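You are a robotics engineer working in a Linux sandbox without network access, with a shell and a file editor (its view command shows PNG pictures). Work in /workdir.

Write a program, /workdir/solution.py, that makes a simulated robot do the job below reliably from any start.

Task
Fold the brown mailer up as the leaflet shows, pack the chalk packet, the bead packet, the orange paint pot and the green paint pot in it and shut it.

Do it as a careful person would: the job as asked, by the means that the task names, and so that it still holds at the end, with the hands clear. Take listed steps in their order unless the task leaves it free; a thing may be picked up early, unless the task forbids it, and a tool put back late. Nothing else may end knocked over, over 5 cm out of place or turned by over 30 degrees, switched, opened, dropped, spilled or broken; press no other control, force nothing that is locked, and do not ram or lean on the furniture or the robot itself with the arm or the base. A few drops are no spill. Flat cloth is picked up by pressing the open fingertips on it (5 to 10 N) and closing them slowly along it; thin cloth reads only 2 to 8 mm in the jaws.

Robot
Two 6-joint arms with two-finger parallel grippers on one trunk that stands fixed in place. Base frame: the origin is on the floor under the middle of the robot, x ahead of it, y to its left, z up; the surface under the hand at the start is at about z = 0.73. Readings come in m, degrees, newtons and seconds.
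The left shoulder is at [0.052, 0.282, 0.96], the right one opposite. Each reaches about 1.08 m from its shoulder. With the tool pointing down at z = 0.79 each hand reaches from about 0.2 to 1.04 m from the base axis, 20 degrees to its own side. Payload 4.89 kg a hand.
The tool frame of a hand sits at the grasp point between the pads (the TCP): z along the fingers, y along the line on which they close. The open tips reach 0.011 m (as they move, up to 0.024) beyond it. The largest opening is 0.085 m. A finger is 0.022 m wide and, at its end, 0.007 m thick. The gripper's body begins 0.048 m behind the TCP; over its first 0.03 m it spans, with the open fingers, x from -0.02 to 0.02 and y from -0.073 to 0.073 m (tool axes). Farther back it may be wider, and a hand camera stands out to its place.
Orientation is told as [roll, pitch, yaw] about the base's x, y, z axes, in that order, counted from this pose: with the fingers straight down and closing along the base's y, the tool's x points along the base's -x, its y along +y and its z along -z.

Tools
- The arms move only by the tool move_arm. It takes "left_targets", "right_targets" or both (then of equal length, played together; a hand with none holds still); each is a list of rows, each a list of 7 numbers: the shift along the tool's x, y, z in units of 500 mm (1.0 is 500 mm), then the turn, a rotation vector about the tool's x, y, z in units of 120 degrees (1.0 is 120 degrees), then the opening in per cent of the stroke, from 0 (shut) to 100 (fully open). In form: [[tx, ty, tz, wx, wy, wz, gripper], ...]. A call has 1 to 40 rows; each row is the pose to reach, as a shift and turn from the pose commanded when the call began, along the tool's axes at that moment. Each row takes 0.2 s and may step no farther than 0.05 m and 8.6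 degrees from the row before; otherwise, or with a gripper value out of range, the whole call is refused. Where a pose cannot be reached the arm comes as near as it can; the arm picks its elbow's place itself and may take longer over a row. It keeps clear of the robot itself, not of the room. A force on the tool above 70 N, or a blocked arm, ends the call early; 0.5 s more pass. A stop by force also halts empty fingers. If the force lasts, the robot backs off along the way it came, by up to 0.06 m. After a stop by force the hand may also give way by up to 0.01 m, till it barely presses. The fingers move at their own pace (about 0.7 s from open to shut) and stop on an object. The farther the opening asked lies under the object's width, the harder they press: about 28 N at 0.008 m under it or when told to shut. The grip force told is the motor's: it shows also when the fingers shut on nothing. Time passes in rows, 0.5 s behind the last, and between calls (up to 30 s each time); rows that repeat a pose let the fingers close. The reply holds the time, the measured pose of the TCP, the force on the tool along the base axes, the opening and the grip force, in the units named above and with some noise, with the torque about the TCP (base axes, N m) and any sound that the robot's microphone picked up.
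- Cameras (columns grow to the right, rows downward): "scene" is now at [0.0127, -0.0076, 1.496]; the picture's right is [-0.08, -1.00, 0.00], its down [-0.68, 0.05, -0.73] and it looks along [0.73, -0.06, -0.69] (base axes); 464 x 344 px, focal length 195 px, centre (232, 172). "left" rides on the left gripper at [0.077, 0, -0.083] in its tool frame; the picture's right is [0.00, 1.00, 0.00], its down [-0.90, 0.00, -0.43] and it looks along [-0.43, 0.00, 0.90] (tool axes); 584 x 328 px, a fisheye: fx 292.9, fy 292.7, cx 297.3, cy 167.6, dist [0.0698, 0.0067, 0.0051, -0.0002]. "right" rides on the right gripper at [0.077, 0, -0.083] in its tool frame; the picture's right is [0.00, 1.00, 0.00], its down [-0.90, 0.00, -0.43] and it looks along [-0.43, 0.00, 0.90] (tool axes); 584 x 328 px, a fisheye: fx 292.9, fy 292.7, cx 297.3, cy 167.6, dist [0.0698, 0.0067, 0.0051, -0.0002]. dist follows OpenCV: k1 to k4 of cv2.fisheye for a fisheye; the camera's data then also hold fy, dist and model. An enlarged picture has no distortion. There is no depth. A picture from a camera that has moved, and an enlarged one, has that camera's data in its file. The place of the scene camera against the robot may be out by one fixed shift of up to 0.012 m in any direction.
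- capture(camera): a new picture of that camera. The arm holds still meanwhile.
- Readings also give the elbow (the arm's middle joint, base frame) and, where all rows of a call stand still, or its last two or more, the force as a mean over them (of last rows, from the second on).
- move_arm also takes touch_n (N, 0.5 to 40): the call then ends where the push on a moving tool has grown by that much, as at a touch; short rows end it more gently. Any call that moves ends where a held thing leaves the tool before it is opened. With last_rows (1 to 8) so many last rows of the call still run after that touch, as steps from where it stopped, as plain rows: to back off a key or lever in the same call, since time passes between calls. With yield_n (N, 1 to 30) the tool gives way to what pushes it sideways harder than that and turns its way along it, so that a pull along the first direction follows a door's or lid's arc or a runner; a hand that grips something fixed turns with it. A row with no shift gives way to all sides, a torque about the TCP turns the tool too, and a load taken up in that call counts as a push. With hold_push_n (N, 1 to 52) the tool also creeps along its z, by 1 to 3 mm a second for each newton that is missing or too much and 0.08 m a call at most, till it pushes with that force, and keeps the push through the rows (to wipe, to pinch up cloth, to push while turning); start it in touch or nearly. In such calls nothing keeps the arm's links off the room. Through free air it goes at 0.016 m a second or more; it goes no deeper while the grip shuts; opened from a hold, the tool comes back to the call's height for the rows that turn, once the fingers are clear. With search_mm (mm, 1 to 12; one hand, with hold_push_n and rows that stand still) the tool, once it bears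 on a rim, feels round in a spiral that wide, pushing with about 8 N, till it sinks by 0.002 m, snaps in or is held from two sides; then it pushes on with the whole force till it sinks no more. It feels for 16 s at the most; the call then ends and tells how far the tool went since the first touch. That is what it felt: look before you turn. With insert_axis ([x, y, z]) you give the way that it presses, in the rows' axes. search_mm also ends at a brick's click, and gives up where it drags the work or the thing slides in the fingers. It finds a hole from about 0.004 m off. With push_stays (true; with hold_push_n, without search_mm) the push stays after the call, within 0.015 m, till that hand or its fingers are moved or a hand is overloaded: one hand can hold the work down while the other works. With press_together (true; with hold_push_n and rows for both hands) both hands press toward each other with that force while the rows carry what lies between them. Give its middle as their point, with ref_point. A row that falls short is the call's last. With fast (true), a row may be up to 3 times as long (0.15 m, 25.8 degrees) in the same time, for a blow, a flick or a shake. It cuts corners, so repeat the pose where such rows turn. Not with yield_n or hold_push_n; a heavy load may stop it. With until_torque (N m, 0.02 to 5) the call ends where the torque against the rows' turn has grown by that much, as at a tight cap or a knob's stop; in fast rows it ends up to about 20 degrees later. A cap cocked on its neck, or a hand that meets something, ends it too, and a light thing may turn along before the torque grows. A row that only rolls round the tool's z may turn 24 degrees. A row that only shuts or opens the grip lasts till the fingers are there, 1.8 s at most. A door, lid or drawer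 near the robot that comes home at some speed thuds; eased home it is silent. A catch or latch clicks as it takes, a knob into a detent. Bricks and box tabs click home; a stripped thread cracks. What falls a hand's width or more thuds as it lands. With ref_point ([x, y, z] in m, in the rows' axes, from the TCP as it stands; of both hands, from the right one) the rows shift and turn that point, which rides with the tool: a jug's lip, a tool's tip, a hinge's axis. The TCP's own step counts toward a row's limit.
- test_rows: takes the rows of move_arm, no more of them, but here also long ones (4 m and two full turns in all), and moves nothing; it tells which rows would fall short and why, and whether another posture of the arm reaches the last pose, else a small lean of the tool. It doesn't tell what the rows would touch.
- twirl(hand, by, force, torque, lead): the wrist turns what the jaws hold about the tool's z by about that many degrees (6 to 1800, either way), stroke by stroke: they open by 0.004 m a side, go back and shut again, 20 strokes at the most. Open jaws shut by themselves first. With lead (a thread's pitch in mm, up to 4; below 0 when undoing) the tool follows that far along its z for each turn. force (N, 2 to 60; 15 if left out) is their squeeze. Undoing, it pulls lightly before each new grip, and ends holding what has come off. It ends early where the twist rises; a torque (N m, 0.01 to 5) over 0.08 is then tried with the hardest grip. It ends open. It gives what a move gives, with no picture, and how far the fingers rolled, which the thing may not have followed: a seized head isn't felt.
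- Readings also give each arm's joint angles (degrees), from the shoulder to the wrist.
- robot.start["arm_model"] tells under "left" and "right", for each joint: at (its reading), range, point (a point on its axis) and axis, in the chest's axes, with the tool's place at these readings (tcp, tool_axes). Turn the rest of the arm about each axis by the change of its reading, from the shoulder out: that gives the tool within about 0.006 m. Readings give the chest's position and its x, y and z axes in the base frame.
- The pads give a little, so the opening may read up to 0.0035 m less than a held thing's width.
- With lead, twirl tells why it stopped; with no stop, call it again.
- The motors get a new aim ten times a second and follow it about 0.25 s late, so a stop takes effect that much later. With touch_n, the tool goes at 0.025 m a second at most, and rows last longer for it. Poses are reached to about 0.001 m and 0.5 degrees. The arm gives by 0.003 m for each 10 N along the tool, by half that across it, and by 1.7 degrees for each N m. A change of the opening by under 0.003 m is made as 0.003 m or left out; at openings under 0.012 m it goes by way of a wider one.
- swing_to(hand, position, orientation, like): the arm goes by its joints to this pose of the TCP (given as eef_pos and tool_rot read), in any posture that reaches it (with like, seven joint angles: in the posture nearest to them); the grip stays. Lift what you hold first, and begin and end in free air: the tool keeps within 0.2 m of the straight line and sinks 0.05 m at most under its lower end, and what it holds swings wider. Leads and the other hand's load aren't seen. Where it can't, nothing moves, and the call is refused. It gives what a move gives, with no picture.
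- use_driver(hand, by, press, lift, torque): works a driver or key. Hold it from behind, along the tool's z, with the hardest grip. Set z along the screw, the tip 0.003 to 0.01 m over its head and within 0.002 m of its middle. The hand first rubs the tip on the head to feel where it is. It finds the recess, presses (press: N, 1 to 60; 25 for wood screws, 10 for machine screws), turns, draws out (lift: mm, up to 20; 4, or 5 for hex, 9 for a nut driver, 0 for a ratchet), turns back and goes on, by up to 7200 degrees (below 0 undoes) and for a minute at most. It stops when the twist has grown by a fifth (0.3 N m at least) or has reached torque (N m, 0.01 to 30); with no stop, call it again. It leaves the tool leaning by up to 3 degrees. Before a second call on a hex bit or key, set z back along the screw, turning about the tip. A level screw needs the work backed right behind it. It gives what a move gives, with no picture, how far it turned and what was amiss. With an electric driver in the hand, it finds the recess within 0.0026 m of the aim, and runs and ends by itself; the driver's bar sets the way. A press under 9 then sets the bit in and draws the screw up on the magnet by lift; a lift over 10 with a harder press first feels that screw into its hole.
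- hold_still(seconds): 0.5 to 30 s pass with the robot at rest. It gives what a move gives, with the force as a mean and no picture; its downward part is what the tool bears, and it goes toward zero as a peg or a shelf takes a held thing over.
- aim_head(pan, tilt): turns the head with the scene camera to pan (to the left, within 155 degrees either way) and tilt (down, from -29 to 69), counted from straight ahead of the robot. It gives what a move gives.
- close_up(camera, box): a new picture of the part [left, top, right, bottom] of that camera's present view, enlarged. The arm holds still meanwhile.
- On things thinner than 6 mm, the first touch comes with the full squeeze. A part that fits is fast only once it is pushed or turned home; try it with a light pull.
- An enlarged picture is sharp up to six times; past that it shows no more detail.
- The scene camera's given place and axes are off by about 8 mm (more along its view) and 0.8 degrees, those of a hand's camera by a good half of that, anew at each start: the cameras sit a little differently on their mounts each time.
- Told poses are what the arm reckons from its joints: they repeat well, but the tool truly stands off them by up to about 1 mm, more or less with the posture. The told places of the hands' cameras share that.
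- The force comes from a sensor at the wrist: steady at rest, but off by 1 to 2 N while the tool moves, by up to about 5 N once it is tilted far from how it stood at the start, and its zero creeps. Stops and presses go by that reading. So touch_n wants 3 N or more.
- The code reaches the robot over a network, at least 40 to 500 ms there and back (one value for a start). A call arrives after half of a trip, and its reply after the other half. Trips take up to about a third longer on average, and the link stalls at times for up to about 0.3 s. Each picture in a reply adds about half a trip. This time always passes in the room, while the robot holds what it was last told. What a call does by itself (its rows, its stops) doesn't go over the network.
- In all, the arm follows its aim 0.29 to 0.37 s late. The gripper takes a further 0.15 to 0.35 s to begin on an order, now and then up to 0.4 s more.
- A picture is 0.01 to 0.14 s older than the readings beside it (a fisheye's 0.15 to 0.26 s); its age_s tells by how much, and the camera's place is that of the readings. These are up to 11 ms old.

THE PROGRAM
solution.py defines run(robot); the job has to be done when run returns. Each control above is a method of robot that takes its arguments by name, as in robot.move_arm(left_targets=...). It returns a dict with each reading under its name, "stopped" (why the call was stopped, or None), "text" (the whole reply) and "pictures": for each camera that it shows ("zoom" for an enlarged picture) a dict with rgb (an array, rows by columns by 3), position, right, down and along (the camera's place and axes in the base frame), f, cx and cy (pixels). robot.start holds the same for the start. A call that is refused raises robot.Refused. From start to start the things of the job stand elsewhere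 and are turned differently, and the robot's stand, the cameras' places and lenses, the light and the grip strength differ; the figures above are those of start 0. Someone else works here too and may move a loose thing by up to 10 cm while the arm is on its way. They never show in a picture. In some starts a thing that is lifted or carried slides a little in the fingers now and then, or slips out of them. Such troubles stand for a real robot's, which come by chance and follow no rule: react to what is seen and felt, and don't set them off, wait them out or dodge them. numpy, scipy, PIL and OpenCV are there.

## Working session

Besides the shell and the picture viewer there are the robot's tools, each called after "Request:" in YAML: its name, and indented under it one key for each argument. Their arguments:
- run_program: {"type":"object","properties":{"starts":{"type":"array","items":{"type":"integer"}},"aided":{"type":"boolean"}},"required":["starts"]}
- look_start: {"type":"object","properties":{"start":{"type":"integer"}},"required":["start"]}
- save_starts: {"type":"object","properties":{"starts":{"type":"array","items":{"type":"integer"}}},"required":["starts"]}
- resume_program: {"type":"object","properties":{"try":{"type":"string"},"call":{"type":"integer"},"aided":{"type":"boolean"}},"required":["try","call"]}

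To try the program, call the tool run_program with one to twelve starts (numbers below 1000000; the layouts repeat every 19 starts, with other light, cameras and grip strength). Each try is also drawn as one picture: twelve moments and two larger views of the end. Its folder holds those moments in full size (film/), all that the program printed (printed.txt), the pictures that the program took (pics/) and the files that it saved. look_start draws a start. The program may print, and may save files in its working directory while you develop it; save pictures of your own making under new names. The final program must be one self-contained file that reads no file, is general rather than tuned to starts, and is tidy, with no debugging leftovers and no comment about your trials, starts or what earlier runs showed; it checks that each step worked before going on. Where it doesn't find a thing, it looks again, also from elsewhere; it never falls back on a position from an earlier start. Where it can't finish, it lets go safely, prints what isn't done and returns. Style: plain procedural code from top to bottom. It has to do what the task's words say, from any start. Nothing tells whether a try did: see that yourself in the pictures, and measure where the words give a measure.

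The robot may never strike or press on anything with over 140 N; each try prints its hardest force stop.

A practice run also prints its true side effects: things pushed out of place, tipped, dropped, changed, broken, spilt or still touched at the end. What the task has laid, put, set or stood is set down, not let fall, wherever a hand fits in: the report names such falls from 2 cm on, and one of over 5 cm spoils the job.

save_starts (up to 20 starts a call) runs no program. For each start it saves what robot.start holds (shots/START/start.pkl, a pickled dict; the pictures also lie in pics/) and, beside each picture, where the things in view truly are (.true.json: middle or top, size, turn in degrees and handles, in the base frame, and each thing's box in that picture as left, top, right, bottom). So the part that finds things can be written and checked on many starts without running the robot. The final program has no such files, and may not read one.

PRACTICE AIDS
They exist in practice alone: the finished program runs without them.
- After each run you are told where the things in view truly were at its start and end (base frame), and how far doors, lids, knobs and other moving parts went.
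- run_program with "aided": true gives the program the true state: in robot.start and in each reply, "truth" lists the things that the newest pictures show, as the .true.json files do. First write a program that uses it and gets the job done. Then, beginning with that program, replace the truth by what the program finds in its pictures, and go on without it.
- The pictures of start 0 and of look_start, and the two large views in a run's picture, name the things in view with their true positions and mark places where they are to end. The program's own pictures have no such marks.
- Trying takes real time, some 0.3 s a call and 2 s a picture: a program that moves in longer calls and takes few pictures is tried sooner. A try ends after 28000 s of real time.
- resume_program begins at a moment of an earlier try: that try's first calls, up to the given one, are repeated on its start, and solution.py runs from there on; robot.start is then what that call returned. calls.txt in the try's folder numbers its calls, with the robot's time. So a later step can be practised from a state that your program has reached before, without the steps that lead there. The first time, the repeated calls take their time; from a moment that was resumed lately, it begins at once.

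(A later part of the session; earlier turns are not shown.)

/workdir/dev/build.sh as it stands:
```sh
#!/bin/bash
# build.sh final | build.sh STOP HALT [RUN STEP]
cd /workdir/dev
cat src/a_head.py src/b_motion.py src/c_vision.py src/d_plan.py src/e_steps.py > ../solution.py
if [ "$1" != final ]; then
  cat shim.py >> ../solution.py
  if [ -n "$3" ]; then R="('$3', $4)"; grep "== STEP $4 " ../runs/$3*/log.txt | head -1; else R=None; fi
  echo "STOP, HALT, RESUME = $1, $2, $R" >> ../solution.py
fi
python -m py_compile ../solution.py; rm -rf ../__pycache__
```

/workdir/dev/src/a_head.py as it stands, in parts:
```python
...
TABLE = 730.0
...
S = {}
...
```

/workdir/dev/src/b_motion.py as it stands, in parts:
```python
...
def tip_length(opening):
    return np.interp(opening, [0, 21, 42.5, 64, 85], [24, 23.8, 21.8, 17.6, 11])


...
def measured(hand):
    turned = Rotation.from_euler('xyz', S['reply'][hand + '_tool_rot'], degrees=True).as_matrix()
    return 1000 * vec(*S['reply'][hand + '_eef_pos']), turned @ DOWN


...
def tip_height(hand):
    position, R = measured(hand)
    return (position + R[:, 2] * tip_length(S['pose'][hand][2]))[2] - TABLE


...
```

```bash
cd /workdir/dev; cat src/e_steps.py
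```

```text
# ---------------------------------------------------------------- folding

def look_unmoved(**loose):
    check(look(**loose) < 30, 'the mailer has been moved')


def scoop(hand, edge, out, radius, camera, pinning, probe=(-9, 0)):
    """Catch the edge of a flat flap with a finger's pad, swing the flap up and grip it.

    The other hand holds the floor down. probe says where the finger feels for the table's level,
    and how high the surface is there.
    """
    def at(depth, height):
        return at_edge(edge, out, camera, depth, height)

    approach(**{hand: [overhead(S['pose'][hand], 250), overhead(at(probe[0], 0), 250), at(probe[0], 130)]})
    look_unmoved()
    approach(**{hand: [at(probe[0], 90), at(probe[0], probe[1] + 9)]})
    check(move(touch=4, **{hand: at(probe[0], probe[1] - 5)}), 'no table under the finger')
    level = tip_height(hand) - probe[1]
    check(abs(level) < 2.2, 'the finger is not on the table')
    move(100, **{hand: [at(probe[0], probe[1] + 8), at(-9, probe[1] + 8), at(-9, level + 1)]})
    pin(OTHER[hand], *pinning, 24)
    depth = 4.0
    move(15, hold=0.4, **{hand: [at(-9, level - 0.3), at(depth, level - 0.3)]})
    for _ in range(3):
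        lack = 8.5 - force(hand) @ heading(out)
        if abs(lack) > 1.3:
            depth += np.clip(lack / 2.2, -3, 3)
            move(15, hold=0.4, **{hand: at(depth, level - 0.3)})
    check(force(hand) @ heading(out) > 5, 'the edge of the flap was not caught')
    move(15, hold=0.4, **{hand: [at(depth, level + 4), at(depth - 5, level + 3), at(depth - 5, level - 0.5),
                                 at(depth + 0.5, level - 0.5)]})
    move(50, hold=0.2, **{hand: [at(depth + 0.5 + radius * (1 - c), level - 0.3 + (radius - 2) * s)
                                 for c, s in map(cos_sin, np.linspace(0, 49, 11))]})
    close_on_flap(hand, vec(*edge) - (radius + 1) * heading(out)[:2], camera)


def raise_front():
    def merit(choice):
        hand, side = choice
        lifting = at_edge((-124.3, -35 * side), 180, -90 * side, -9, 0)
        pinning = tip((10, -5 * side, 0), attitude(90 * side, 30, 90 * side))
        apart = SIDE[hand] * (wrist(lifting) - wrist(pinning))[1]
        return min(ease(hand, lifting), ease(OTHER[hand], pinning), apart, 30)

    hand, side = max([('left', -1), ('right', 1), ('left', 1), ('right', -1)], key=merit)
    scoop(hand, (-124.3, -35 * side), 180, 64.5, -90 * side,
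          ((10, -5 * side), attitude(90 * side, 30, 90 * side)), probe=(75, CARD))
    S['holder'], S['box']['front'], S['loose']['front'] = (hand, -35 * side, -90 * side), 50, 6
    unpin()
    park(OTHER[hand])


def fold_front():
    """The card springs back, so the wall is folded far past upright."""
    make_room('walls')
    pin('left', (25, 35), attitude(0, 40, 0), 18)
    start = on_wall(-1, 38, 22)
    approach(right=[overhead(start, 200), backed(start, 90), start])
    move(70, hold=2, right=[on_wall(-1, angle) for angle in np.linspace(38, 172, 14)])
    check(force('right')[2] > 3, 'the front wall was not under the finger')
    move(90, right=[on_wall(-1, angle) for angle in np.linspace(172, 70, 10)] + [backed(on_wall(-1, 70, 10), 100)])
    S['box'].update({'front': 90, 'left front ear': -35, 'right front ear': -35})
    S['loose'].update({'front': 3, 'left front ear': 8, 'right front ear': 8})
    unpin()


def raise_back():
    """Swing the back wall up by the tuck flap, far enough for a finger to get under it."""
    def holding(angle):
        c, s = cos_sin(angle)
        return tip((59 + 174.5 * c, 0, 38 + 174.5 * s), attitude(90))

    make_room('walls')
    scoop('left', (297.5, 0), 0, 60.5, 90, ((-10, 0), attitude(180, 15, 180)))
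    move(100, hold=1, left=[holding(angle) for angle in range(10, 106, 5)])
    check(width('left') > 1.5, 'the tuck flap slipped out of the fingers')
    move(100, left=[holding(angle) for angle in range(95, 54, -10)])
    set_opening('left', 60, 0.6)
    move(150, left=shifted(S['pose']['left'], frame()[0] @ (20, 0, 60)))
    S['box'].update(back=40, lid=2, tuck=9)
    S['loose'].update(back=8, lid=8)


def fold_back():
    make_room('walls')
    pin('right', (-10, 0), attitude(180, 15, 180), 22)
    R = attitude(0, 50, 0)
    approach(left=[overhead(S['pose']['left'], 250), tip((290, 0, 240), attitude(90)),
                   tip((290, 0, 120), attitude(45, 25, 0)), tip((250, 0, 42), R)])
    move(200, left=tip((120, 0, 38), R))
    move(60, hold=0.4, left=[on_wall(1, angle) for angle in np.linspace(50, 125, 8)])
    check(np.linalg.norm(force('left')) > 2, 'the back wall was not under the finger')
    S['pinned'] = None
    move(80, right=[shifted((*measured('right'), 0), vec(0, 0, 8)), tip((-25, 0, 70), attitude(180, 25, 180)),
                    tip((-45, 0, 82), attitude(180, 40, 180))])
    move(right=tip((-220, 0, 90), attitude(180, 40, 180)))
    move(50, hold=4, left=[on_wall(1, angle) for angle in np.linspace(125, 172, 6)])
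    move(80, left=[on_wall(1, angle) for angle in np.linspace(172, 75, 10)] + [tip((200, 0, 50), R)])
    move(left=[tip((270, 0, 60), R), tip((300, 0, 230), attitude(45, 20, 0))])
    park('left', 'right')
    S['box'].update({'back': 90, 'lid': -23, 'tuck': 4, 'left back ear': -30, 'right back ear': -30})
    S['loose'].update({'back': 4, 'lid': 6, 'left back ear': 10, 'right back ear': 10})
    look()


def fold_ear(side, end):
    hand, name = HAND[side], f"{HAND[side]} {'back' if end > 0 else 'front'} ear"
    make_room('right')
    pin(OTHER[hand], *floor_pin(-side), 16)
    start = on_ear(side, end, 0, 45)
    approach(**{hand: [overhead(S['pose'][hand], 160), overhead(backed(start, 110), 160), backed(start, 110), start]})
    move(60, hold=4, **{hand: [on_ear(side, end, angle) for angle in np.linspace(0, 150, 11)]})
    move(100, **{hand: [on_ear(side, end, angle) for angle in np.linspace(150, 75, 6)] +
                 [on_ear(side, end, 75, 15), backed(on_ear(side, end, 75, 15), 110)]})
    S['box'][name], S['loose'][name] = 85, 6


def raise_side(side):
    """Swing a side wall up by its inner flap, so that it stays half raised."""
    def holding(angle):
        c, s = cos_sin(angle)
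        return tip((0, side * (90.5 + 69 * c), 38 + 66 * s), attitude(180))

    hand = HAND[side]
    make_room(hand)
    if S['pinned'] and S['pinned'][0] == hand:
        unpin()
    scoop(hand, (0, side * 226), 90 * side, 64.5, 180, floor_pin(-side))
    move(60, hold=0.8, **{hand: [holding(angle) for angle in np.linspace(10, 88, 9)]})
    check(width(hand) > 1.5, 'the side wall slipped out of the fingers')
    move(80, **{hand: [holding(angle) for angle in (80, 70, 60, 55)]})
    set_opening(hand, 51, 0.6)
    move(150, **{hand: shifted(S['pose'][hand], frame()[0] @ (0, side * 20, 60))})
    S['box'].update({hand + ' outer': 40, hand + ' top': 9, hand + ' inner': 21})


def roll_side(side):
    """Go astride the half raised wall and turn its inner flap over and down into the mailer."""
    hand = HAND[side]
    pin(OTHER[hand], *floor_pin(-side), 24)
    approach(**{hand: [overhead(S['pose'][hand], 170), forking(side, 235, 150, 25, 51), forking(side, 215, 75, 50, 55)]})
    way = [(185, 75, 50, 55), (150, 95, 50, 55), (115, 107, 50, 55), (85, 108, 50, 55), (58, 99, 50, 55),
           (48, 72.5, 30, 52), (53, 48, 10, 41, -8, 6), (68, 32, 0, 25, -18, 13), (80, 23, 0, 15, -24, 18)]
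    move(60, hold=0.4, **{hand: [forking(side, *step) for step in way]})
    move(40, hold=1.2, **{hand: clasping(side, 6)})
    S['box'].update({hand + ' outer': 90, hand + ' top': 80, hand + ' inner': 100,
                     hand + ' front ear': 90, hand + ' back ear': 90})
    for end in ('front', 'back'):
        S['loose'].pop(f'{hand} {end} ear', None)
    check(7.5 < width(hand) < 13, 'the side wall is not doubled over')


def latch_side(side):
    """One hand keeps the double wall together; the other presses on its top till both tabs click home."""
    hand, other = HAND[side], HAND[-side]
    if not 7.5 < width(hand) < 13:
        approach(**{hand: [overhead(S['pose'][hand], 250), overhead(clasping(side, 44, 100), 250), clasping(side, 44, 100)]})
        move(100, **{hand: clasping(side, 44)})
        set_opening(hand, 6, 1.2)
    unpin()
    approach(150, **{other: [shifted(on_wall_top(side, 115), frame()[0] @ (0, -105 * side, 0)),
                             on_wall_top(side, 90), on_wall_top(side, 78)]})
    clicks = S['clicks']
    for newtons in (30, 34, 38, 42):
        press(other, newtons)
        for opening in (9.4, 6, 9.4):
            if S['clicks'] < clicks + 2:
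                move(hold=1.6, **{hand: clasping(side, opening)})
        if S['clicks'] >= clicks + 2:
            break
    move(60, **{other: [on_wall_top(side, 90), shifted(on_wall_top(side, 115), frame()[0] @ (0, -125 * side, 0))]})
    set_opening(hand, 30)
    move(**{hand: backed(S['pose'][hand], 100)})
    park(hand, other)
    check(S['clicks'] >= clicks + 2, 'the tabs of the side wall did not click home')
    look()


# ---------------------------------------------------------------- packing

def find_goods(name):
    """Look for one of the goods with the scene camera, and then from above with the right hand's."""
    spots = [vec(np.polyval(S['edge'], y) + 210, y, TABLE) for y in (-230, 30, 280)]
    for camera, spot in [(camera, spot) for camera in ('scene', 'right') for spot in spots]:
        if camera == 'scene':
            view = take(camera, spot, 280)
        else:
            approach(right=looking_at('right', spot, azimuth(S['shoulders']['right'] - spot), 280))
            view = take(camera)
        place = locate_goods(view, name)
        if place is not None:
            return place
    check(False, f'the {name} is not to be seen')


def gripping(name, foot, axes, opening):
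    """The hand on a thing whose underside's middle is at foot and whose length lies along axes' x."""
    R = axes @ attitude(180, 12, 180)
    return foot + 9 * axes[:, 2] - R[:, 2] * tip_length(GOODS[name]['size'][0]), R, opening


def pick(name):
    across, length, _ = GOODS[name]['size']
    place = find_goods(name)
    for _ in range(4):
        outward = azimuth(place[:2] - S['shoulders']['right'][:2])
        yaw = outward + (wrap(2 * (place[2] - outward)) / 2 if length else 0)
        grip = gripping(name, vec(*place[:2], TABLE + place[3]), turn([0, 0, yaw]), across + 24)
        approach(right=[overhead(S['pose']['right'], 140), overhead(backed(grip, 100), 140), backed(grip, 100)])
        seen = locate_goods(take('right'), name)
        if seen is None:
            park('right')
            place = find_goods(name)
        else:
            moved, place = np.linalg.norm(seen[:2] - place[:2]), seen
            if moved < 15:
                break
    else:
        check(False, f'the {name} could not be seen from close by')
    yaw += wrap(2 * (place[2] - yaw)) / 2 if length else 0
    grip = gripping(name, vec(*place[:2], TABLE + place[3]), turn([0, 0, yaw]), across + 24)
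    move(150, right=[backed(grip, 80), backed(grip, 26)])
    check(not move(touch=8, right=grip), f'the fingers came down on something beside the {name}')
    set_opening('right', across - 8, 1.2)
    check(abs(width('right') - across) < 4, f'the {name} is not in the fingers')
    S['carried'] = S['pose']['right']


def in_mailer(name):
    """Whether the thing's colour shows inside the mailer, seen from above."""
    approach(right=[overhead(S['pose']['right'], 170), looking_at('right', to_base((0, 0, 0)), S['box']['yaw'] + 180, 190)])
    places = [to_box(point) for _, point in colour_patches(take('right'), name, CARD)]
    return any(-40 < x < 55 and abs(y) < 72 for x, y, _ in places)


def pack(name):
    across = GOODS[name]['size'][0]
    x, y = GOODS[name]['place']
    make_room('lid')
    pick(name)
    lifted = overhead(S['pose']['right'], 118)
    tilt = turn([18 * np.sign(y), 0, 0])
    foot = vec(x, y - np.sign(y) * across / 2, CARD) + tilt @ (0, np.sign(y) * across / 2, 0)

    def placing(opening=across - 8):
        return gripping(name, to_base(foot), frame()[0] @ tilt, opening)

    beside = vec(*to_base((-20, -230, 0))[:2], lifted[0][2]), placing()[1], across - 8
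    approach(180, right=[lifted, beside])
    look_unmoved()
    approach(180, right=[overhead(backed(placing(), 95), 118), backed(placing(), 95)])
    check(abs(width('right') - across) < 4, f'the {name} slipped out of the fingers')
    move(120, right=backed(placing(), 14))
    move(touch=4, right=backed(placing(), -1))
    set_opening('right', across + 6, 0.8)
    S['carried'] = None
    move(50, right=backed(S['pose']['right'], 20))
    move(150, right=backed(S['pose']['right'], 85))
    check(in_mailer(name), f'the {name} is not in the mailer')
    move(right=opened(overhead(beside, 170), across))


# ---------------------------------------------------------------- shutting

def crease_tuck():
    park('right')
    look()
    make_room('lid')
    approach(left=tip((124, 0, 275), attitude(90), 68))
    move(100, left=tip((124, 0, 205), attitude(90), 68))
    move(40, hold=1.2, left=[holding_tuck(-25, 25, 25), holding_tuck(-25, 25)])
    check(1.5 < width('left') < 6, 'the tuck flap is not in the fingers')
    move(60, 30, hold=3, left=[holding_tuck(-25 - (angle - 25) / 15, angle) for angle in np.linspace(25, 100, 10)])
    move(60, 30, left=[holding_tuck(-20 - (angle - 55) / 4.5, angle) for angle in np.linspace(100, 55, 5)])
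    set_opening('left', 34, 0.8)
    move(left=backed(S['pose']['left'], 80))
    S['box']['tuck'], S['loose']['tuck'] = 50, 6
    park('left')
    look()


def fold_wings():
    """Both hands fold the wings in and, holding them, lower the lid till they are within the side walls."""
    def both(*angles):
        return {hand: holding_wing(side, *angles) for side, hand in HAND.items()}

    lid = S['box']['lid'] + S['box']['back'] - 90
    ready = both(lid, 0, 42, -10 - lid)
    approach(**{hand: [tip((0, side * 170, 290), attitude(90 * side), 42), backed(ready[hand], 45)]
                for side, hand in HAND.items()})
    move(80, **ready)
    move(16, hold=1, **both(-10, 0))
    check(all(1.5 < width(hand) < 6 for hand in SIDE), 'the wings are not in the fingers')
    way = [(-10, wing) for wing in range(15, 91, 15)] + [(lid, 92) for lid in range(-8, 47, 9)]
    move(50, 28, hold=0.4, **{hand: [both(*angles)[hand] for angles in way] for hand in SIDE})
    check(all(width(hand) > 1.5 for hand in SIDE), 'a wing slipped out of the fingers')
    set_opening('left', 15, 0.8)
    free = backed(S['pose']['left'], 40)
    move(100, left=free)
    approach(200, left=[opened(shifted(free, frame()[0] @ (0, 70, 30)), 0), tip((30, 130, 170), attitude(180, 20, 90)),
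                        on_lid(46, 40), on_lid(46, 6)])
    move(30, left=on_lid(46))
    set_opening('right', 15, 1.2)
    free = backed(S['pose']['right'], 40)
    move(100, right=free)
    move(150, right=opened(shifted(free, frame()[0] @ (-50, -30, 20)), 0))
    S['box'].update({'lid': 46, 'left wing': 88, 'right wing': 88})


def shut_lid():
    """The right hand bends the tuck flap in behind the front wall while the left one lowers the lid."""
    move(40, left=[on_lid(48), on_lid(51)])
    approach(150, right=[tip((-130, -70, 175), attitude(225, 55, 180)), on_tuck(50, 50, 45, 45), on_tuck(50, 50, 45, 10)])
    move(40, hold=0.4, right=[on_tuck(50, angle, 45) for angle in np.linspace(50, 124, 10)])
    for lid, tuck, radius in ((56, 124, 42), (62, 123, 37), (68, 120, 30), (74, 114, 22)):
        move(30, hold=0.4, left=on_lid(lid), right=on_tuck(lid, tuck, radius))
        check(force('left')[2] < 14, 'the tuck flap has caught on the front wall')
    move(80, right=on_tuck(74, 114, 22, 40))
    for lid in range(80, 106, 4):
        move(30, hold=0.4, left=on_lid(lid))
        if force('left')[2] > 12:
            break
    move(100, left=on_lid(90, 80))
    park('left', 'right')
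    S['box'].update(lid=90, tuck=90)
    look()


# ---------------------------------------------------------------- the job

def let_go():
    """Put down what is held, open the fingers and take both hands away."""
    for hand in SIDE:
        adopt_measured(hand)
    if S['carried'] and width('right') > 20:
        move(right=[overhead(S['pose']['right'], 130), overhead(S['carried'], 130), backed(S['carried'], 15)])
        move(touch=4, right=S['carried'])
    S['carried'] = S['holder'] = S['pinned'] = None
    for hand in SIDE:
        if width(hand) > 1.5:
            set_opening(hand, min(width(hand) + 25, 85))
    move(100, **{hand: backed(S['pose'][hand], 100) for hand in SIDE if tip_height(hand) < 250})
    park('left', 'right')


STEPS = [('find the blank', survey, ()),
         ('raise the front wall', raise_front, ()), ('fold the front wall', fold_front, ()),
         ('raise the back wall', raise_back, ()), ('fold the back wall', fold_back, ()),
         *[(f'fold the {HAND[side]} {name} ear in', fold_ear, (side, end))
           for side in (-1, 1) for name, end in (('back', 1), ('front', -1))],
         *[(f'{verb} the {HAND[side]} side wall', step, (side,))
           for side in (-1, 1) for verb, step in (('raise', raise_side), ('turn over', roll_side), ('latch', latch_side))],
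         *[('pack the ' + name, pack, (name,)) for name in GOODS],
         ('crease the tuck flap', crease_tuck, ()), ('fold the wings in', fold_wings, ()), ('shut the lid', shut_lid, ())]


def run(robot):
    S.update(robot=robot, reply=robot.start, clicks=0, pinned=None, holder=None, carried=None, mounts={},
             box=dict(x=750, y=150, yaw=0), loose={}, zero={hand: vec(0, 0, 0) for hand in SIDE})
    S['pose'] = {hand: (*measured(hand), width(hand)) for hand in SIDE}
    S['shoulders'] = {hand: 1000 * (vec(*robot.start['arm_model'][hand]['point'][0]) + robot.start['chest position'])
                      for hand in SIDE}
    work(0)


def work(first):
    for number, (name, step, arguments) in list(enumerate(STEPS))[first:]:
        for attempt in range(3):
            try:
                if attempt and step is not survey:
                    look()
                step(*arguments)
                break
            except Failed as failure:
                print(f'{name}: {failure}')
                let_go()
        else:
            print('Not done:', ', '.join(name for name, _, _ in STEPS[number:]))
            return
    print('The mailer is folded, packed and shut.')
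```

```bash
cd /workdir; ls; ls runs | tail -5
```

```text
dev
pics
runs
shots
solution.py
start0
040_start17
041_start17
042_start17
043_start17
044_start17
```

View /workdir/start0/pics/000_scene.png

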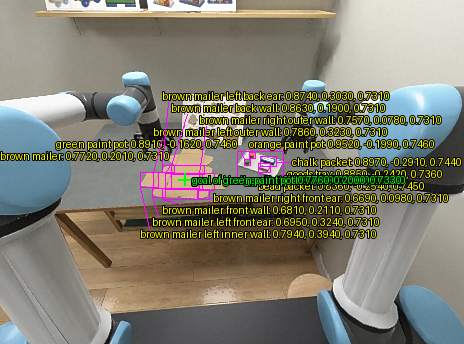

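```bash
cd /workdir; cat runs/044_start17/log.txt; ls runs/044_start17; grep -n "def tipat" -A8 dev/lib.py; grep -n "def scoop" -A40 dev/lib.py | head -90
```

```text
== STEP 0 find the blank n=0 t=0 
1 3s park:315<survey:574 | L(-301,370,278.7) w85.1 F(0,0,1) | R(-330,-490,279.2) w85.1 F(-0,0,0) chalk=[ -27. -374.   14.]t0 bead =[  24. -323.   15.]t0 orang=[  49. -449.   16.]t0 green=[ 100. -399.   16.]t0 @-54.0,12.0,-3.0  
4 8s approach:300<survey:582 | R(-38,-32,259.3) w0.0 F(-1,-0,-0) @6.7,-7.4,2.0  
6 12s approach:300<survey:582 | R(46,-117,260.1) w0.0 F(-0,-0,-0)   
8 16s park:315<survey:584 | R(-223,-532,266.6) w0.0 F(1,0,0)   
9 20s approach:300<survey:582 | L(18,92,264.4) w0.0 F(-0,1,0)   
11 23s approach:300<survey:582 | L(-49,35,253.8) w0.0 F(-0,0,-0)   
13 26s approach:300<survey:582 | L(-19,-50,264.0) w0.0 F(-0,-1,0)   
15 30s park:315<survey:584 | L(-270,328,267.3) w0.0 F(0,0,-0)   
== STEP 1 raise the front wall n=17 t=30 @-0.1,-0.6,0.7
   mounts [-7.1 -2.1  3.9 -0.1 -0.4 -0.2  4.1  0.  -7.6  0.7  0.1 -0.1  0.2  2.1 -5.2 -0.1 -0.1 -0.1] edge (np.float64(0.0), np.float64(516.0)) {'x': np.float64(696.1781564178114), 'y': np.float64(162.57393718166483), 'yaw': np.float64(-3.6783516802749805)}
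18 35s approach:300<scoop<raise_front:907 | L(-8,35,132.1) w85.1 F(1,-0,0) @-0.1,-0.6,0.7  
   LOOK 19 moved 0.1 share 0.81 box 696,163,-3.7 err @-0.2,-0.7,0.7
20 37s approach:300<scoop<raise_front:907 | L(-7,35,13.9) w85.1 F(-0,0,-0) @-0.2,-0.7,0.7  
21 38s scoop:878<raise_front:907 | L(-7,35,4.7) w85.1 F(0,0,1)   
22 41s scoop:881<raise_front:907 | L(-91,35,5.6) w85.1 F(1,-0,0)   
23 46s approach:300<pin<scoop | R(9,5,17.0) w0.0 F(0,-1,0)   
24 47s pin:332<scoop<raise_front:907 | R(10,6,8.3) w0.0 F(0,-0,1) @-0.2,-0.7,-0.3  
25 49s press:323<pin<scoop | R(10,5,7.8) w0.0 F(6,1,18)   
26 50s press:323<pin<scoop | R(10,5,7.7) w0.0 F(5,1,22)   
27 53s scoop:884<raise_front:907 | L(-78,36,4.7) w85.1 F(-1,-1,2) | R F(6,2,22)   
28 54s scoop:889<raise_front:907 | L(-76,35,4.7) w85.1 F(-1,-0,3) | R F(5,1,22)   
29 56s scoop:889<raise_front:907 | L(-73,35,4.7) w85.1 F(-2,-1,3) | R F(5,1,22)   
30 57s scoop:889<raise_front:907 | L(-70,35,4.6) w85.1 F(-2,-1,2) | R F(5,2,22)   
XX FAILED raise the front wall the edge of the flap was not caught
END
calls.txt
film
film.png
log.txt
looks.pkl
pics
printed.txt
solution.py
state.pkl
112:def tipat(h,side=0):
113-    p,R=meas(h); g=S[h][2]
114-    return toL(p+R@A(0,side*g*0.000425,tipz(g)))*1000
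115-def ang(*names):
116-    T=things(S['r']); inv={v:k for k,v in AB.items()}
117-    return ' '.join(f"{n}={T.get('brown mailer '+inv.get(n,n),{}).get('now')}" for n in names)
118-def cs(a): return np.cos(np.radians(a)),np.sin(np.radians(a))
119-def tq(h): return np.array(S['r'][h+'_wrist_torque'],float)
120-def now(n): 
172:def scoop(h,e,az,r,cam,end=50):
173-    """lift the edge at point e (mm) whose outward direction is azimuth az, hinge r inside"""
174-    R=ori(cam,3,az); o=A(*cs(az),0); side=1 if (S['M'][1].T@R[:,1])@o>0 else -1
175-    def P(d,z): return tip(A(*e,z)-o*d,R,100,side)
176-    go(**{h:[P(-9,60),P(-9,10)]},v=0.2); go(**{h:P(-9,-5)},touch_n=4); z=tipat(h,side)[2]
177-    return P,z
178:def scoop2(h,P,z,r,end=50,d=5):
179-    go(**{h:[P(d,z-.3),P(d,z+4),P(d-5,z+3),P(d-5,z-.5),P(d+.5,z-.5)]},v=0.015,hold=2); f0=force(h)
180-    go(**{h:[P(d+.5+r*(1-cs(b)[0]),z-.3+(r-2)*cs(b)[1]) for b in np.linspace(0,end,11)]},v=0.05,hold=1); print('   scoop z',round(z,1),f0,force(h),angles())
181-def onwall(hinge,az,th,r,R,half=7,g=0):
182-    """shut tip touching the outer face of a panel hinged at `hinge`, flat direction az, folded by th"""
183-    o=A(*cs(az),0); c,s=cs(th); u=o*c+A(0,0,s); n=o*s-A(0,0,c); Q=S['M'][1].T@R
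184-    d=1.35+7*abs(Q[:,1]@n)+10*abs(Q[:,0]@n)
185-    return tip(A(*hinge,1.35)+u*r+n*d,R,g)
186-def yawM(): return np.degrees(np.arctan2(S['M'][1][1,0],S['M'][1][0,0]))
187-def carry(h,way,lift=2,v=0.08):
188-    """held flap: move blank frame through way=[(c,yaw)]"""
189-    p,R,g=S[h]; q=toL(p); Q=S['M'][1].T@R; W=[(p+A(0,0,lift/1000),R,g)]
190-    for c,y in way:
191-        setM(c,y); W.append((toW(q)+A(0,0,lift/1000),S['M'][1]@Q,g))
192-    W.append((toW(q),S['M'][1]@Q,g))
193-    go(**{h:W},v=v,w=25,hold=2); print('   carried',force(h),tq(h),S['r'][h+'_gripper_width'])
194-def width(h): return S['r'][h+'_gripper_width']*1000
195-HAND={1:'left',-1:'right'}
196-def ear(s,e,bmax=135,hold=5,z=22,lean=7):
197-    """s side, e=-1 front/+1 back"""
198-    h=HAND[s]; hx=e*(59+z*np.tan(np.radians(lean)))
199-    def on(b,r=38,off=0):
200-        az=90+e*np.interp(b,[0,60,135],[-10,0,40]); R=ori(s*az,40,s*az); Q=S['M'][1].T@R
201-        c,sn=cs(b); u=A(-e*sn,s*c,0); n=A(e*c,s*sn,0)
202-        d=1.35+7*abs(Q[:,1]@n)+10*abs(Q[:,0]@n)+off
203-        return tip(A(hx,s*87,z)+u*r+n*d,R,0)
204-    go(**{h:[on(-5,120,15),on(-10,38,10)]},v=0.15)
205-    go(**{h:[on(b) for b in np.linspace(0,bmax,10)]},v=0.06,hold=int(hold*5)); print('  ear',s,e,force(h),angles())
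206-    go(**{h:[on(b) for b in np.linspace(bmax,60,6)]+[on(60,60,40)]},v=0.1,hold=1); print('   free',angles(),S['n'])
207-    return on
208-def pinbase(s,n=16,y=30):
209-    R=ori(90*s,25,90*s); h=HAND[s]
210-    go(**{h:tip((-8,s*(y+45),110),R,0)},v=0.2); go(**{h:tip((-8,s*(y+20),60),R,0)},v=0.2)
211-    pin(h,-8,s*y,R,n)
212-def grip_edge(h,e,az,cam,r):
213-    """after scoop2: close on the flap, upright over its hinge"""
214-    R=ori(cam); q=A(*e)-A(*cs(az))*r
215-    go(**{h:[tip((*q,45),R,g) for g in (100,80,60,40,20)]+[tip((*q,38),R,10),tip((*q,38),R,0)]},v=0.015,hold=4); print('grip',width(h),force(h),angles())
216-def side_up(s):
217-    h=HAND[s]; R=ori(180)
218-    go(**{h:tip((0,s*230,100),R,100)},v=0.2)
```

```bash
cd /workdir/dev; python - <<'E'
p='src/b_motion.py'; s=open(p).read()
s=s.replace('''    position, R = measured(hand)
    return (position + R[:, 2] * tip_length(S['pose'][hand][2]))[2] - TABLE
''','''    """The height of the lower finger's end over the table."""
    (position, R), opening = measured(hand), S['pose'][hand][2]
    return position[2] + R[2, 2] * tip_length(opening) - abs(R[2, 1]) * opening / 2 - TABLE
''')
open(p,'w').write(s)
E
./build.sh None True
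```

```text
(no output)
```

Request:
run_program:
  starts: [17]
  aided: true

```text
start 17: the program ran to its end; ended at 61 s after 31 calls; force stops 1, the hardest at 70 N; side effects: kit is still touched; picture: runs/045_start17/film.png
truly, at the start (base frame, m): brown mailer middle [0.696, 0.162, 0.731], turned -93.0 degrees; chalk packet middle [0.723, -0.224, 0.744], turned 45.0 degrees; brown mailer inside top [0.7, 0.162, 0.733], turned -93.0 degrees; bead packet middle [0.774, -0.173, 0.745], turned 45.0 degrees; orange paint pot middle [0.799, -0.299, 0.746], turned 45.0 degrees; green paint pot middle [0.85, -0.249, 0.746], turned 45.0 degrees; brown mailer front wall middle [0.605, 0.167, 0.731], turned to 0.0 degrees (shut 90.0, open 0.0); brown mailer left front ear middle [0.613, 0.281, 0.731], turned to -0.0 degrees (shut 90.0, open 0.0); brown mailer right front ear middle [0.599, 0.054, 0.731], turned to -0.0 degrees (shut 90.0, open 0.0); brown mailer left outer wall middle [0.704, 0.285, 0.731], turned to -0.0 degrees (shut 90.0, open 0.0); brown mailer left wall top middle [0.706, 0.321, 0.731], turned to 0.0 degrees (shut 90.0, open 0.0); brown mailer right outer wall middle [0.689, 0.039, 0.731], turned to -0.0 degrees (shut 90.0, open 0.0); brown mailer left inner wall middle [0.708, 0.356, 0.731], turned to 0.0 degrees (shut 90.0, open 0.0); brown mailer back wall middle [0.788, 0.156, 0.731], turned to -0.0 degrees (shut 90.0, open 0.0); brown mailer right wall top middle [0.687, 0.003, 0.731], turned to 0.0 degrees (shut 90.0, open 0.0); brown mailer left back ear middle [0.793, 0.27, 0.731], turned to 0.0 degrees (shut 90.0, open 0.0)
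truly, at the end (base frame, m): brown mailer middle [0.705, 0.16, 0.731], turned -95.0 degrees; chalk packet middle [0.723, -0.224, 0.744], turned 45.0 degrees; brown mailer inside top [0.709, 0.16, 0.733], turned -95.0 degrees; bead packet middle [0.774, -0.173, 0.745], turned 45.0 degrees; orange paint pot middle [0.799, -0.299, 0.746], turned 45.0 degrees; green paint pot middle [0.85, -0.249, 0.746], turned 45.0 degrees; brown mailer front wall middle [0.617, 0.168, 0.743], turned to 21.6 degrees (shut 90.0, open 0.0); brown mailer left front ear middle [0.628, 0.281, 0.743], turned to 0.0 degrees (shut 90.0, open 0.0); brown mailer back wall middle [0.797, 0.152, 0.732], turned to 0.1 degrees (shut 90.0, open 0.0); brown mailer right outer wall middle [0.694, 0.037, 0.732], turned to 0.4 degrees (shut 90.0, open 0.0); brown mailer left outer wall middle [0.716, 0.283, 0.732], turned to 0.5 degrees (shut 90.0, open 0.0); brown mailer right front ear middle [0.608, 0.055, 0.743], turned to -0.0 degrees (shut 90.0, open 0.0); brown mailer right back ear middle [0.785, 0.039, 0.732], turned to 0.2 degrees (shut 90.0, open 0.0); brown mailer left back ear middle [0.805, 0.266, 0.732], turned to 0.8 degrees (shut 90.0, open 0.0); brown mailer right wall top middle [0.691, 0.002, 0.732], turned to -0.1 degrees (shut 90.0, open 0.0); brown mailer left wall top middle [0.719, 0.319, 0.732], turned to -0.1 degrees (shut 90.0, open 0.0)
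truly, parts that move: brown mailer front wall turns from 90 (shut) to 0 (open) degrees: 0 at the start, 0 to 49.8 on the way, 21.6 at the end; brown mailer left front ear turns from 90 (shut) to 0 (open) degrees: -0 at the start, -0 to -0 on the way, 0 at the end; brown mailer right front ear turns from 90 (shut) to 0 (open) degrees: -0 at the start, -0 to -0 on the way, -0 at the end; brown mailer left outer wall turns from 90 (shut) to 0 (open) degrees: -0 at the start, -0 to 0.5 on the way, 0.5 at the end; brown mailer left wall top turns from 90 (shut) to 0 (open) degrees: 0 at the start, -0.1 to 0 on the way, -0.1 at the end; brown mailer right outer wall turns from 90 (shut) to 0 (open) degrees: -0 at the start, -0 to 0.4 on the way, 0.4 at the end; brown mailer left inner wall turns from 90 (shut) to 0 (open) degrees: 0 at the start, 0 to 0 on the way, -0 at the end; brown mailer back wall turns from 90 (shut) to 0 (open) degrees: -0 at the start, -0 to 0.1 on the way, 0.1 at the end
```

```bash
cd /workdir; tail -n +12 runs/045_start17/log.txt; cat runs/045_start17/printed.txt
```

```text
18 35s approach:301<scoop<raise_front:908 | L(-8,35,131.8) w85.1 F(0,-1,-1) @-0.2,-0.5,0.7  
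   LOOK 19 moved 0.1 share 0.81 box 696,163,-3.7 err @-0.1,-0.6,0.7
20 37s approach:301<scoop<raise_front:908 | L(-7,35,13.4) w85.1 F(-0,0,0) @-0.1,-0.6,0.7  
21 38s scoop:879<raise_front:908 | L(-6,35,4.8) w85.1 F(-0,1,1)   
22 41s scoop:882<raise_front:908 | L(-91,36,3.3) w85.1 F(0,-0,1)   
23 46s approach:301<pin<scoop | R(10,6,17.1) w0.0 F(0,-1,-0)   
24 47s pin:333<scoop<raise_front:908 | R(11,5,8.2) w0.0 F(-0,-0,1)   
25 49s press:324<pin<scoop | R(10,5,7.8) w0.0 F(7,2,18)   
26 50s press:324<pin<scoop | R(10,5,7.9) w0.0 F(8,2,22)   
27 53s scoop:885<raise_front:908 | L(-81,35,2.2) w85.1 F(-7,1,1) | R F(8,2,22)   
28 55s scoop:892<raise_front:908 | L(-81,35,1.9) w85.1 F(-8,2,1) | R F(8,2,22) @-0.1,-0.6,-0.3  
29 59s scoop:894<raise_front:908 | L(-58,35,50.4) w85.6 F(-10,3,6) | R F(8,2,22) F=50   
30 60s close_on_flap:803<scoop<raise_front:908 | L(-63,35,44.9) w51.3 F(0,-0,0) | R F(-1,-0,3) F=22 @9.0,-2.0,-1.3 !!stopped in row 6 (right hand): the force on the tool passed its limit at 70 N (the readings are from after the stop); the commanded pose is now the measured one 
XX FAILED raise the front wall the arm was stopped: stopped in row 6 (right hand): the force on the tool passed its limit at 70 N (the readings are from after the stop); the commanded pose is now the measured one
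END F=22
```

```bash
cd /workdir; ls runs/045_start17/film runs/045_start17/pics; tail -5 runs/045_start17/calls.txt | cut -c1-400
```

```text
runs/045_start17/film:
00_0s.png
01_4s.png
02_12s.png
03_20s.png
04_26s.png
05_30s.png
06_30s.png
07_37s.png
08_46s.png
09_53s.png
10_59s.png
11_61s.png

runs/045_start17/pics:
000_left.json
000_left.png
000_right.json
000_right.png
000_scene.json
000_scene.png
003_scene.json
003_scene.png
005_right.json
005_right.png
008_right.json
008_right.png
012_left.json
012_left.png
014_left.json
014_left.png
017_left.json
017_left.png
019_zoom.json
019_zoom.png
020_scene.json
020_scene.png
022_zoom.json
022_zoom.png
038_zoom.json
038_zoom.png
27 52.6 s move_arm
28 55.4 s move_arm
29 58.6 s move_arm
30 60.4 s move_arm
31 60.6 s close_up
```

View /workdir/runs/045_start17/film.png

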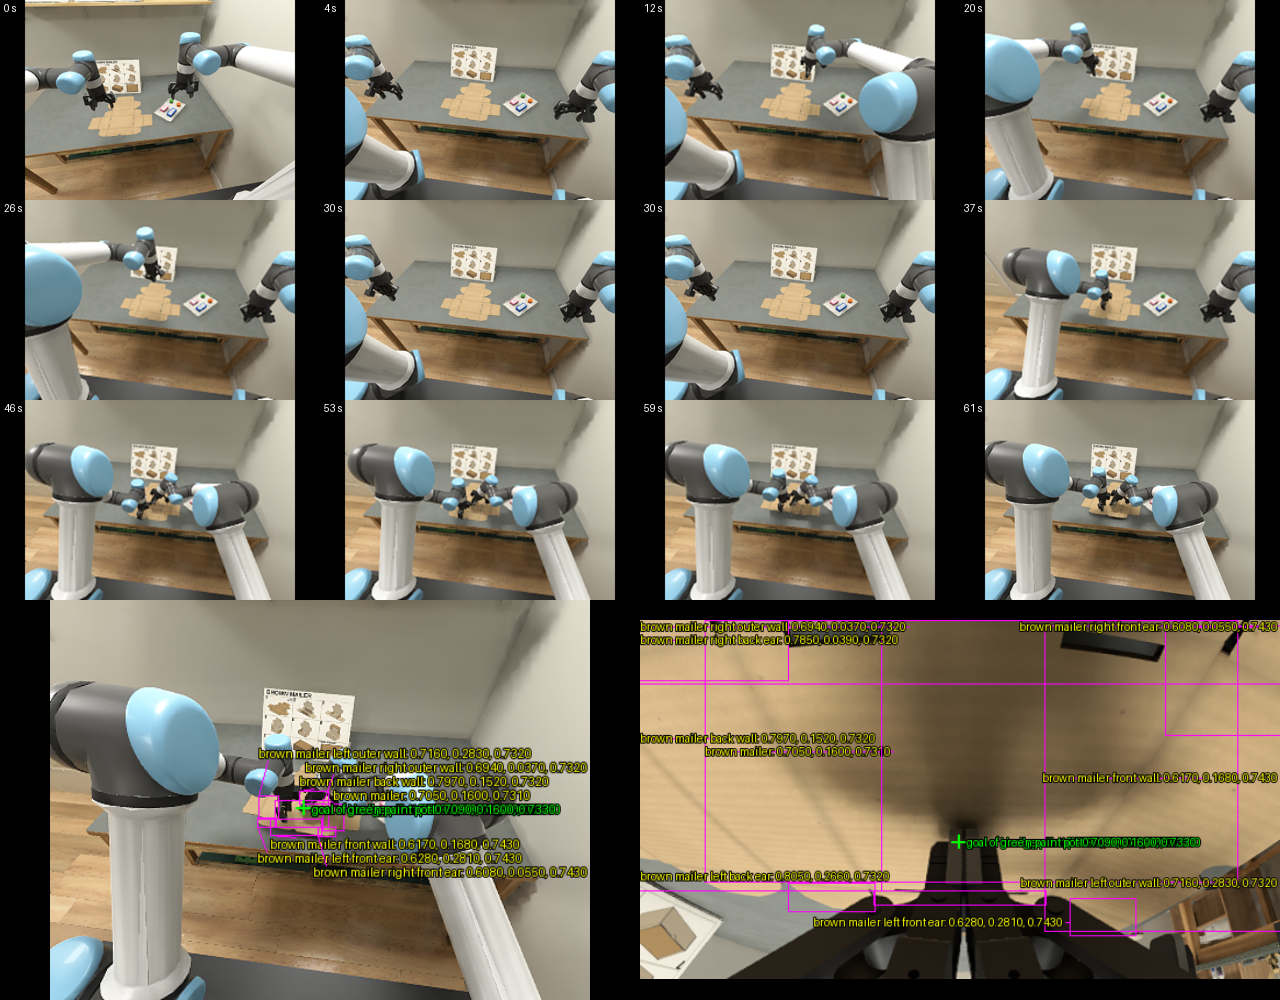

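View /workdir/runs/045_start17/pics/038_zoom.png

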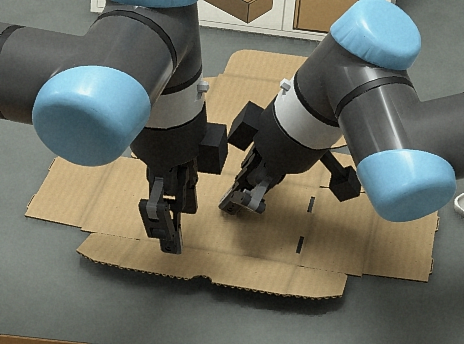

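```bash
cd /workdir; grep -l "limit at" runs/*/printed.txt; grep -h -B2 -A1 "limit at" runs/0[0-3]*/printed.txt | cut -c1-330 | head -70
```

```text
runs/015_start17/printed.txt
145 F=140.6 [-7.5  0.4  6. ] [-35.8614 -30.1397  31.2005]
   free F=75.8 18
   !!STOP stopped in row 16 (left hand): the force on the tool passed its limit at 70 N (the readings are from after the stop); the commanded pose is now the measured one
160 F=136.5 [-1.5  0.   4.6] [-32.6141 -29.6353  31.5003]
```

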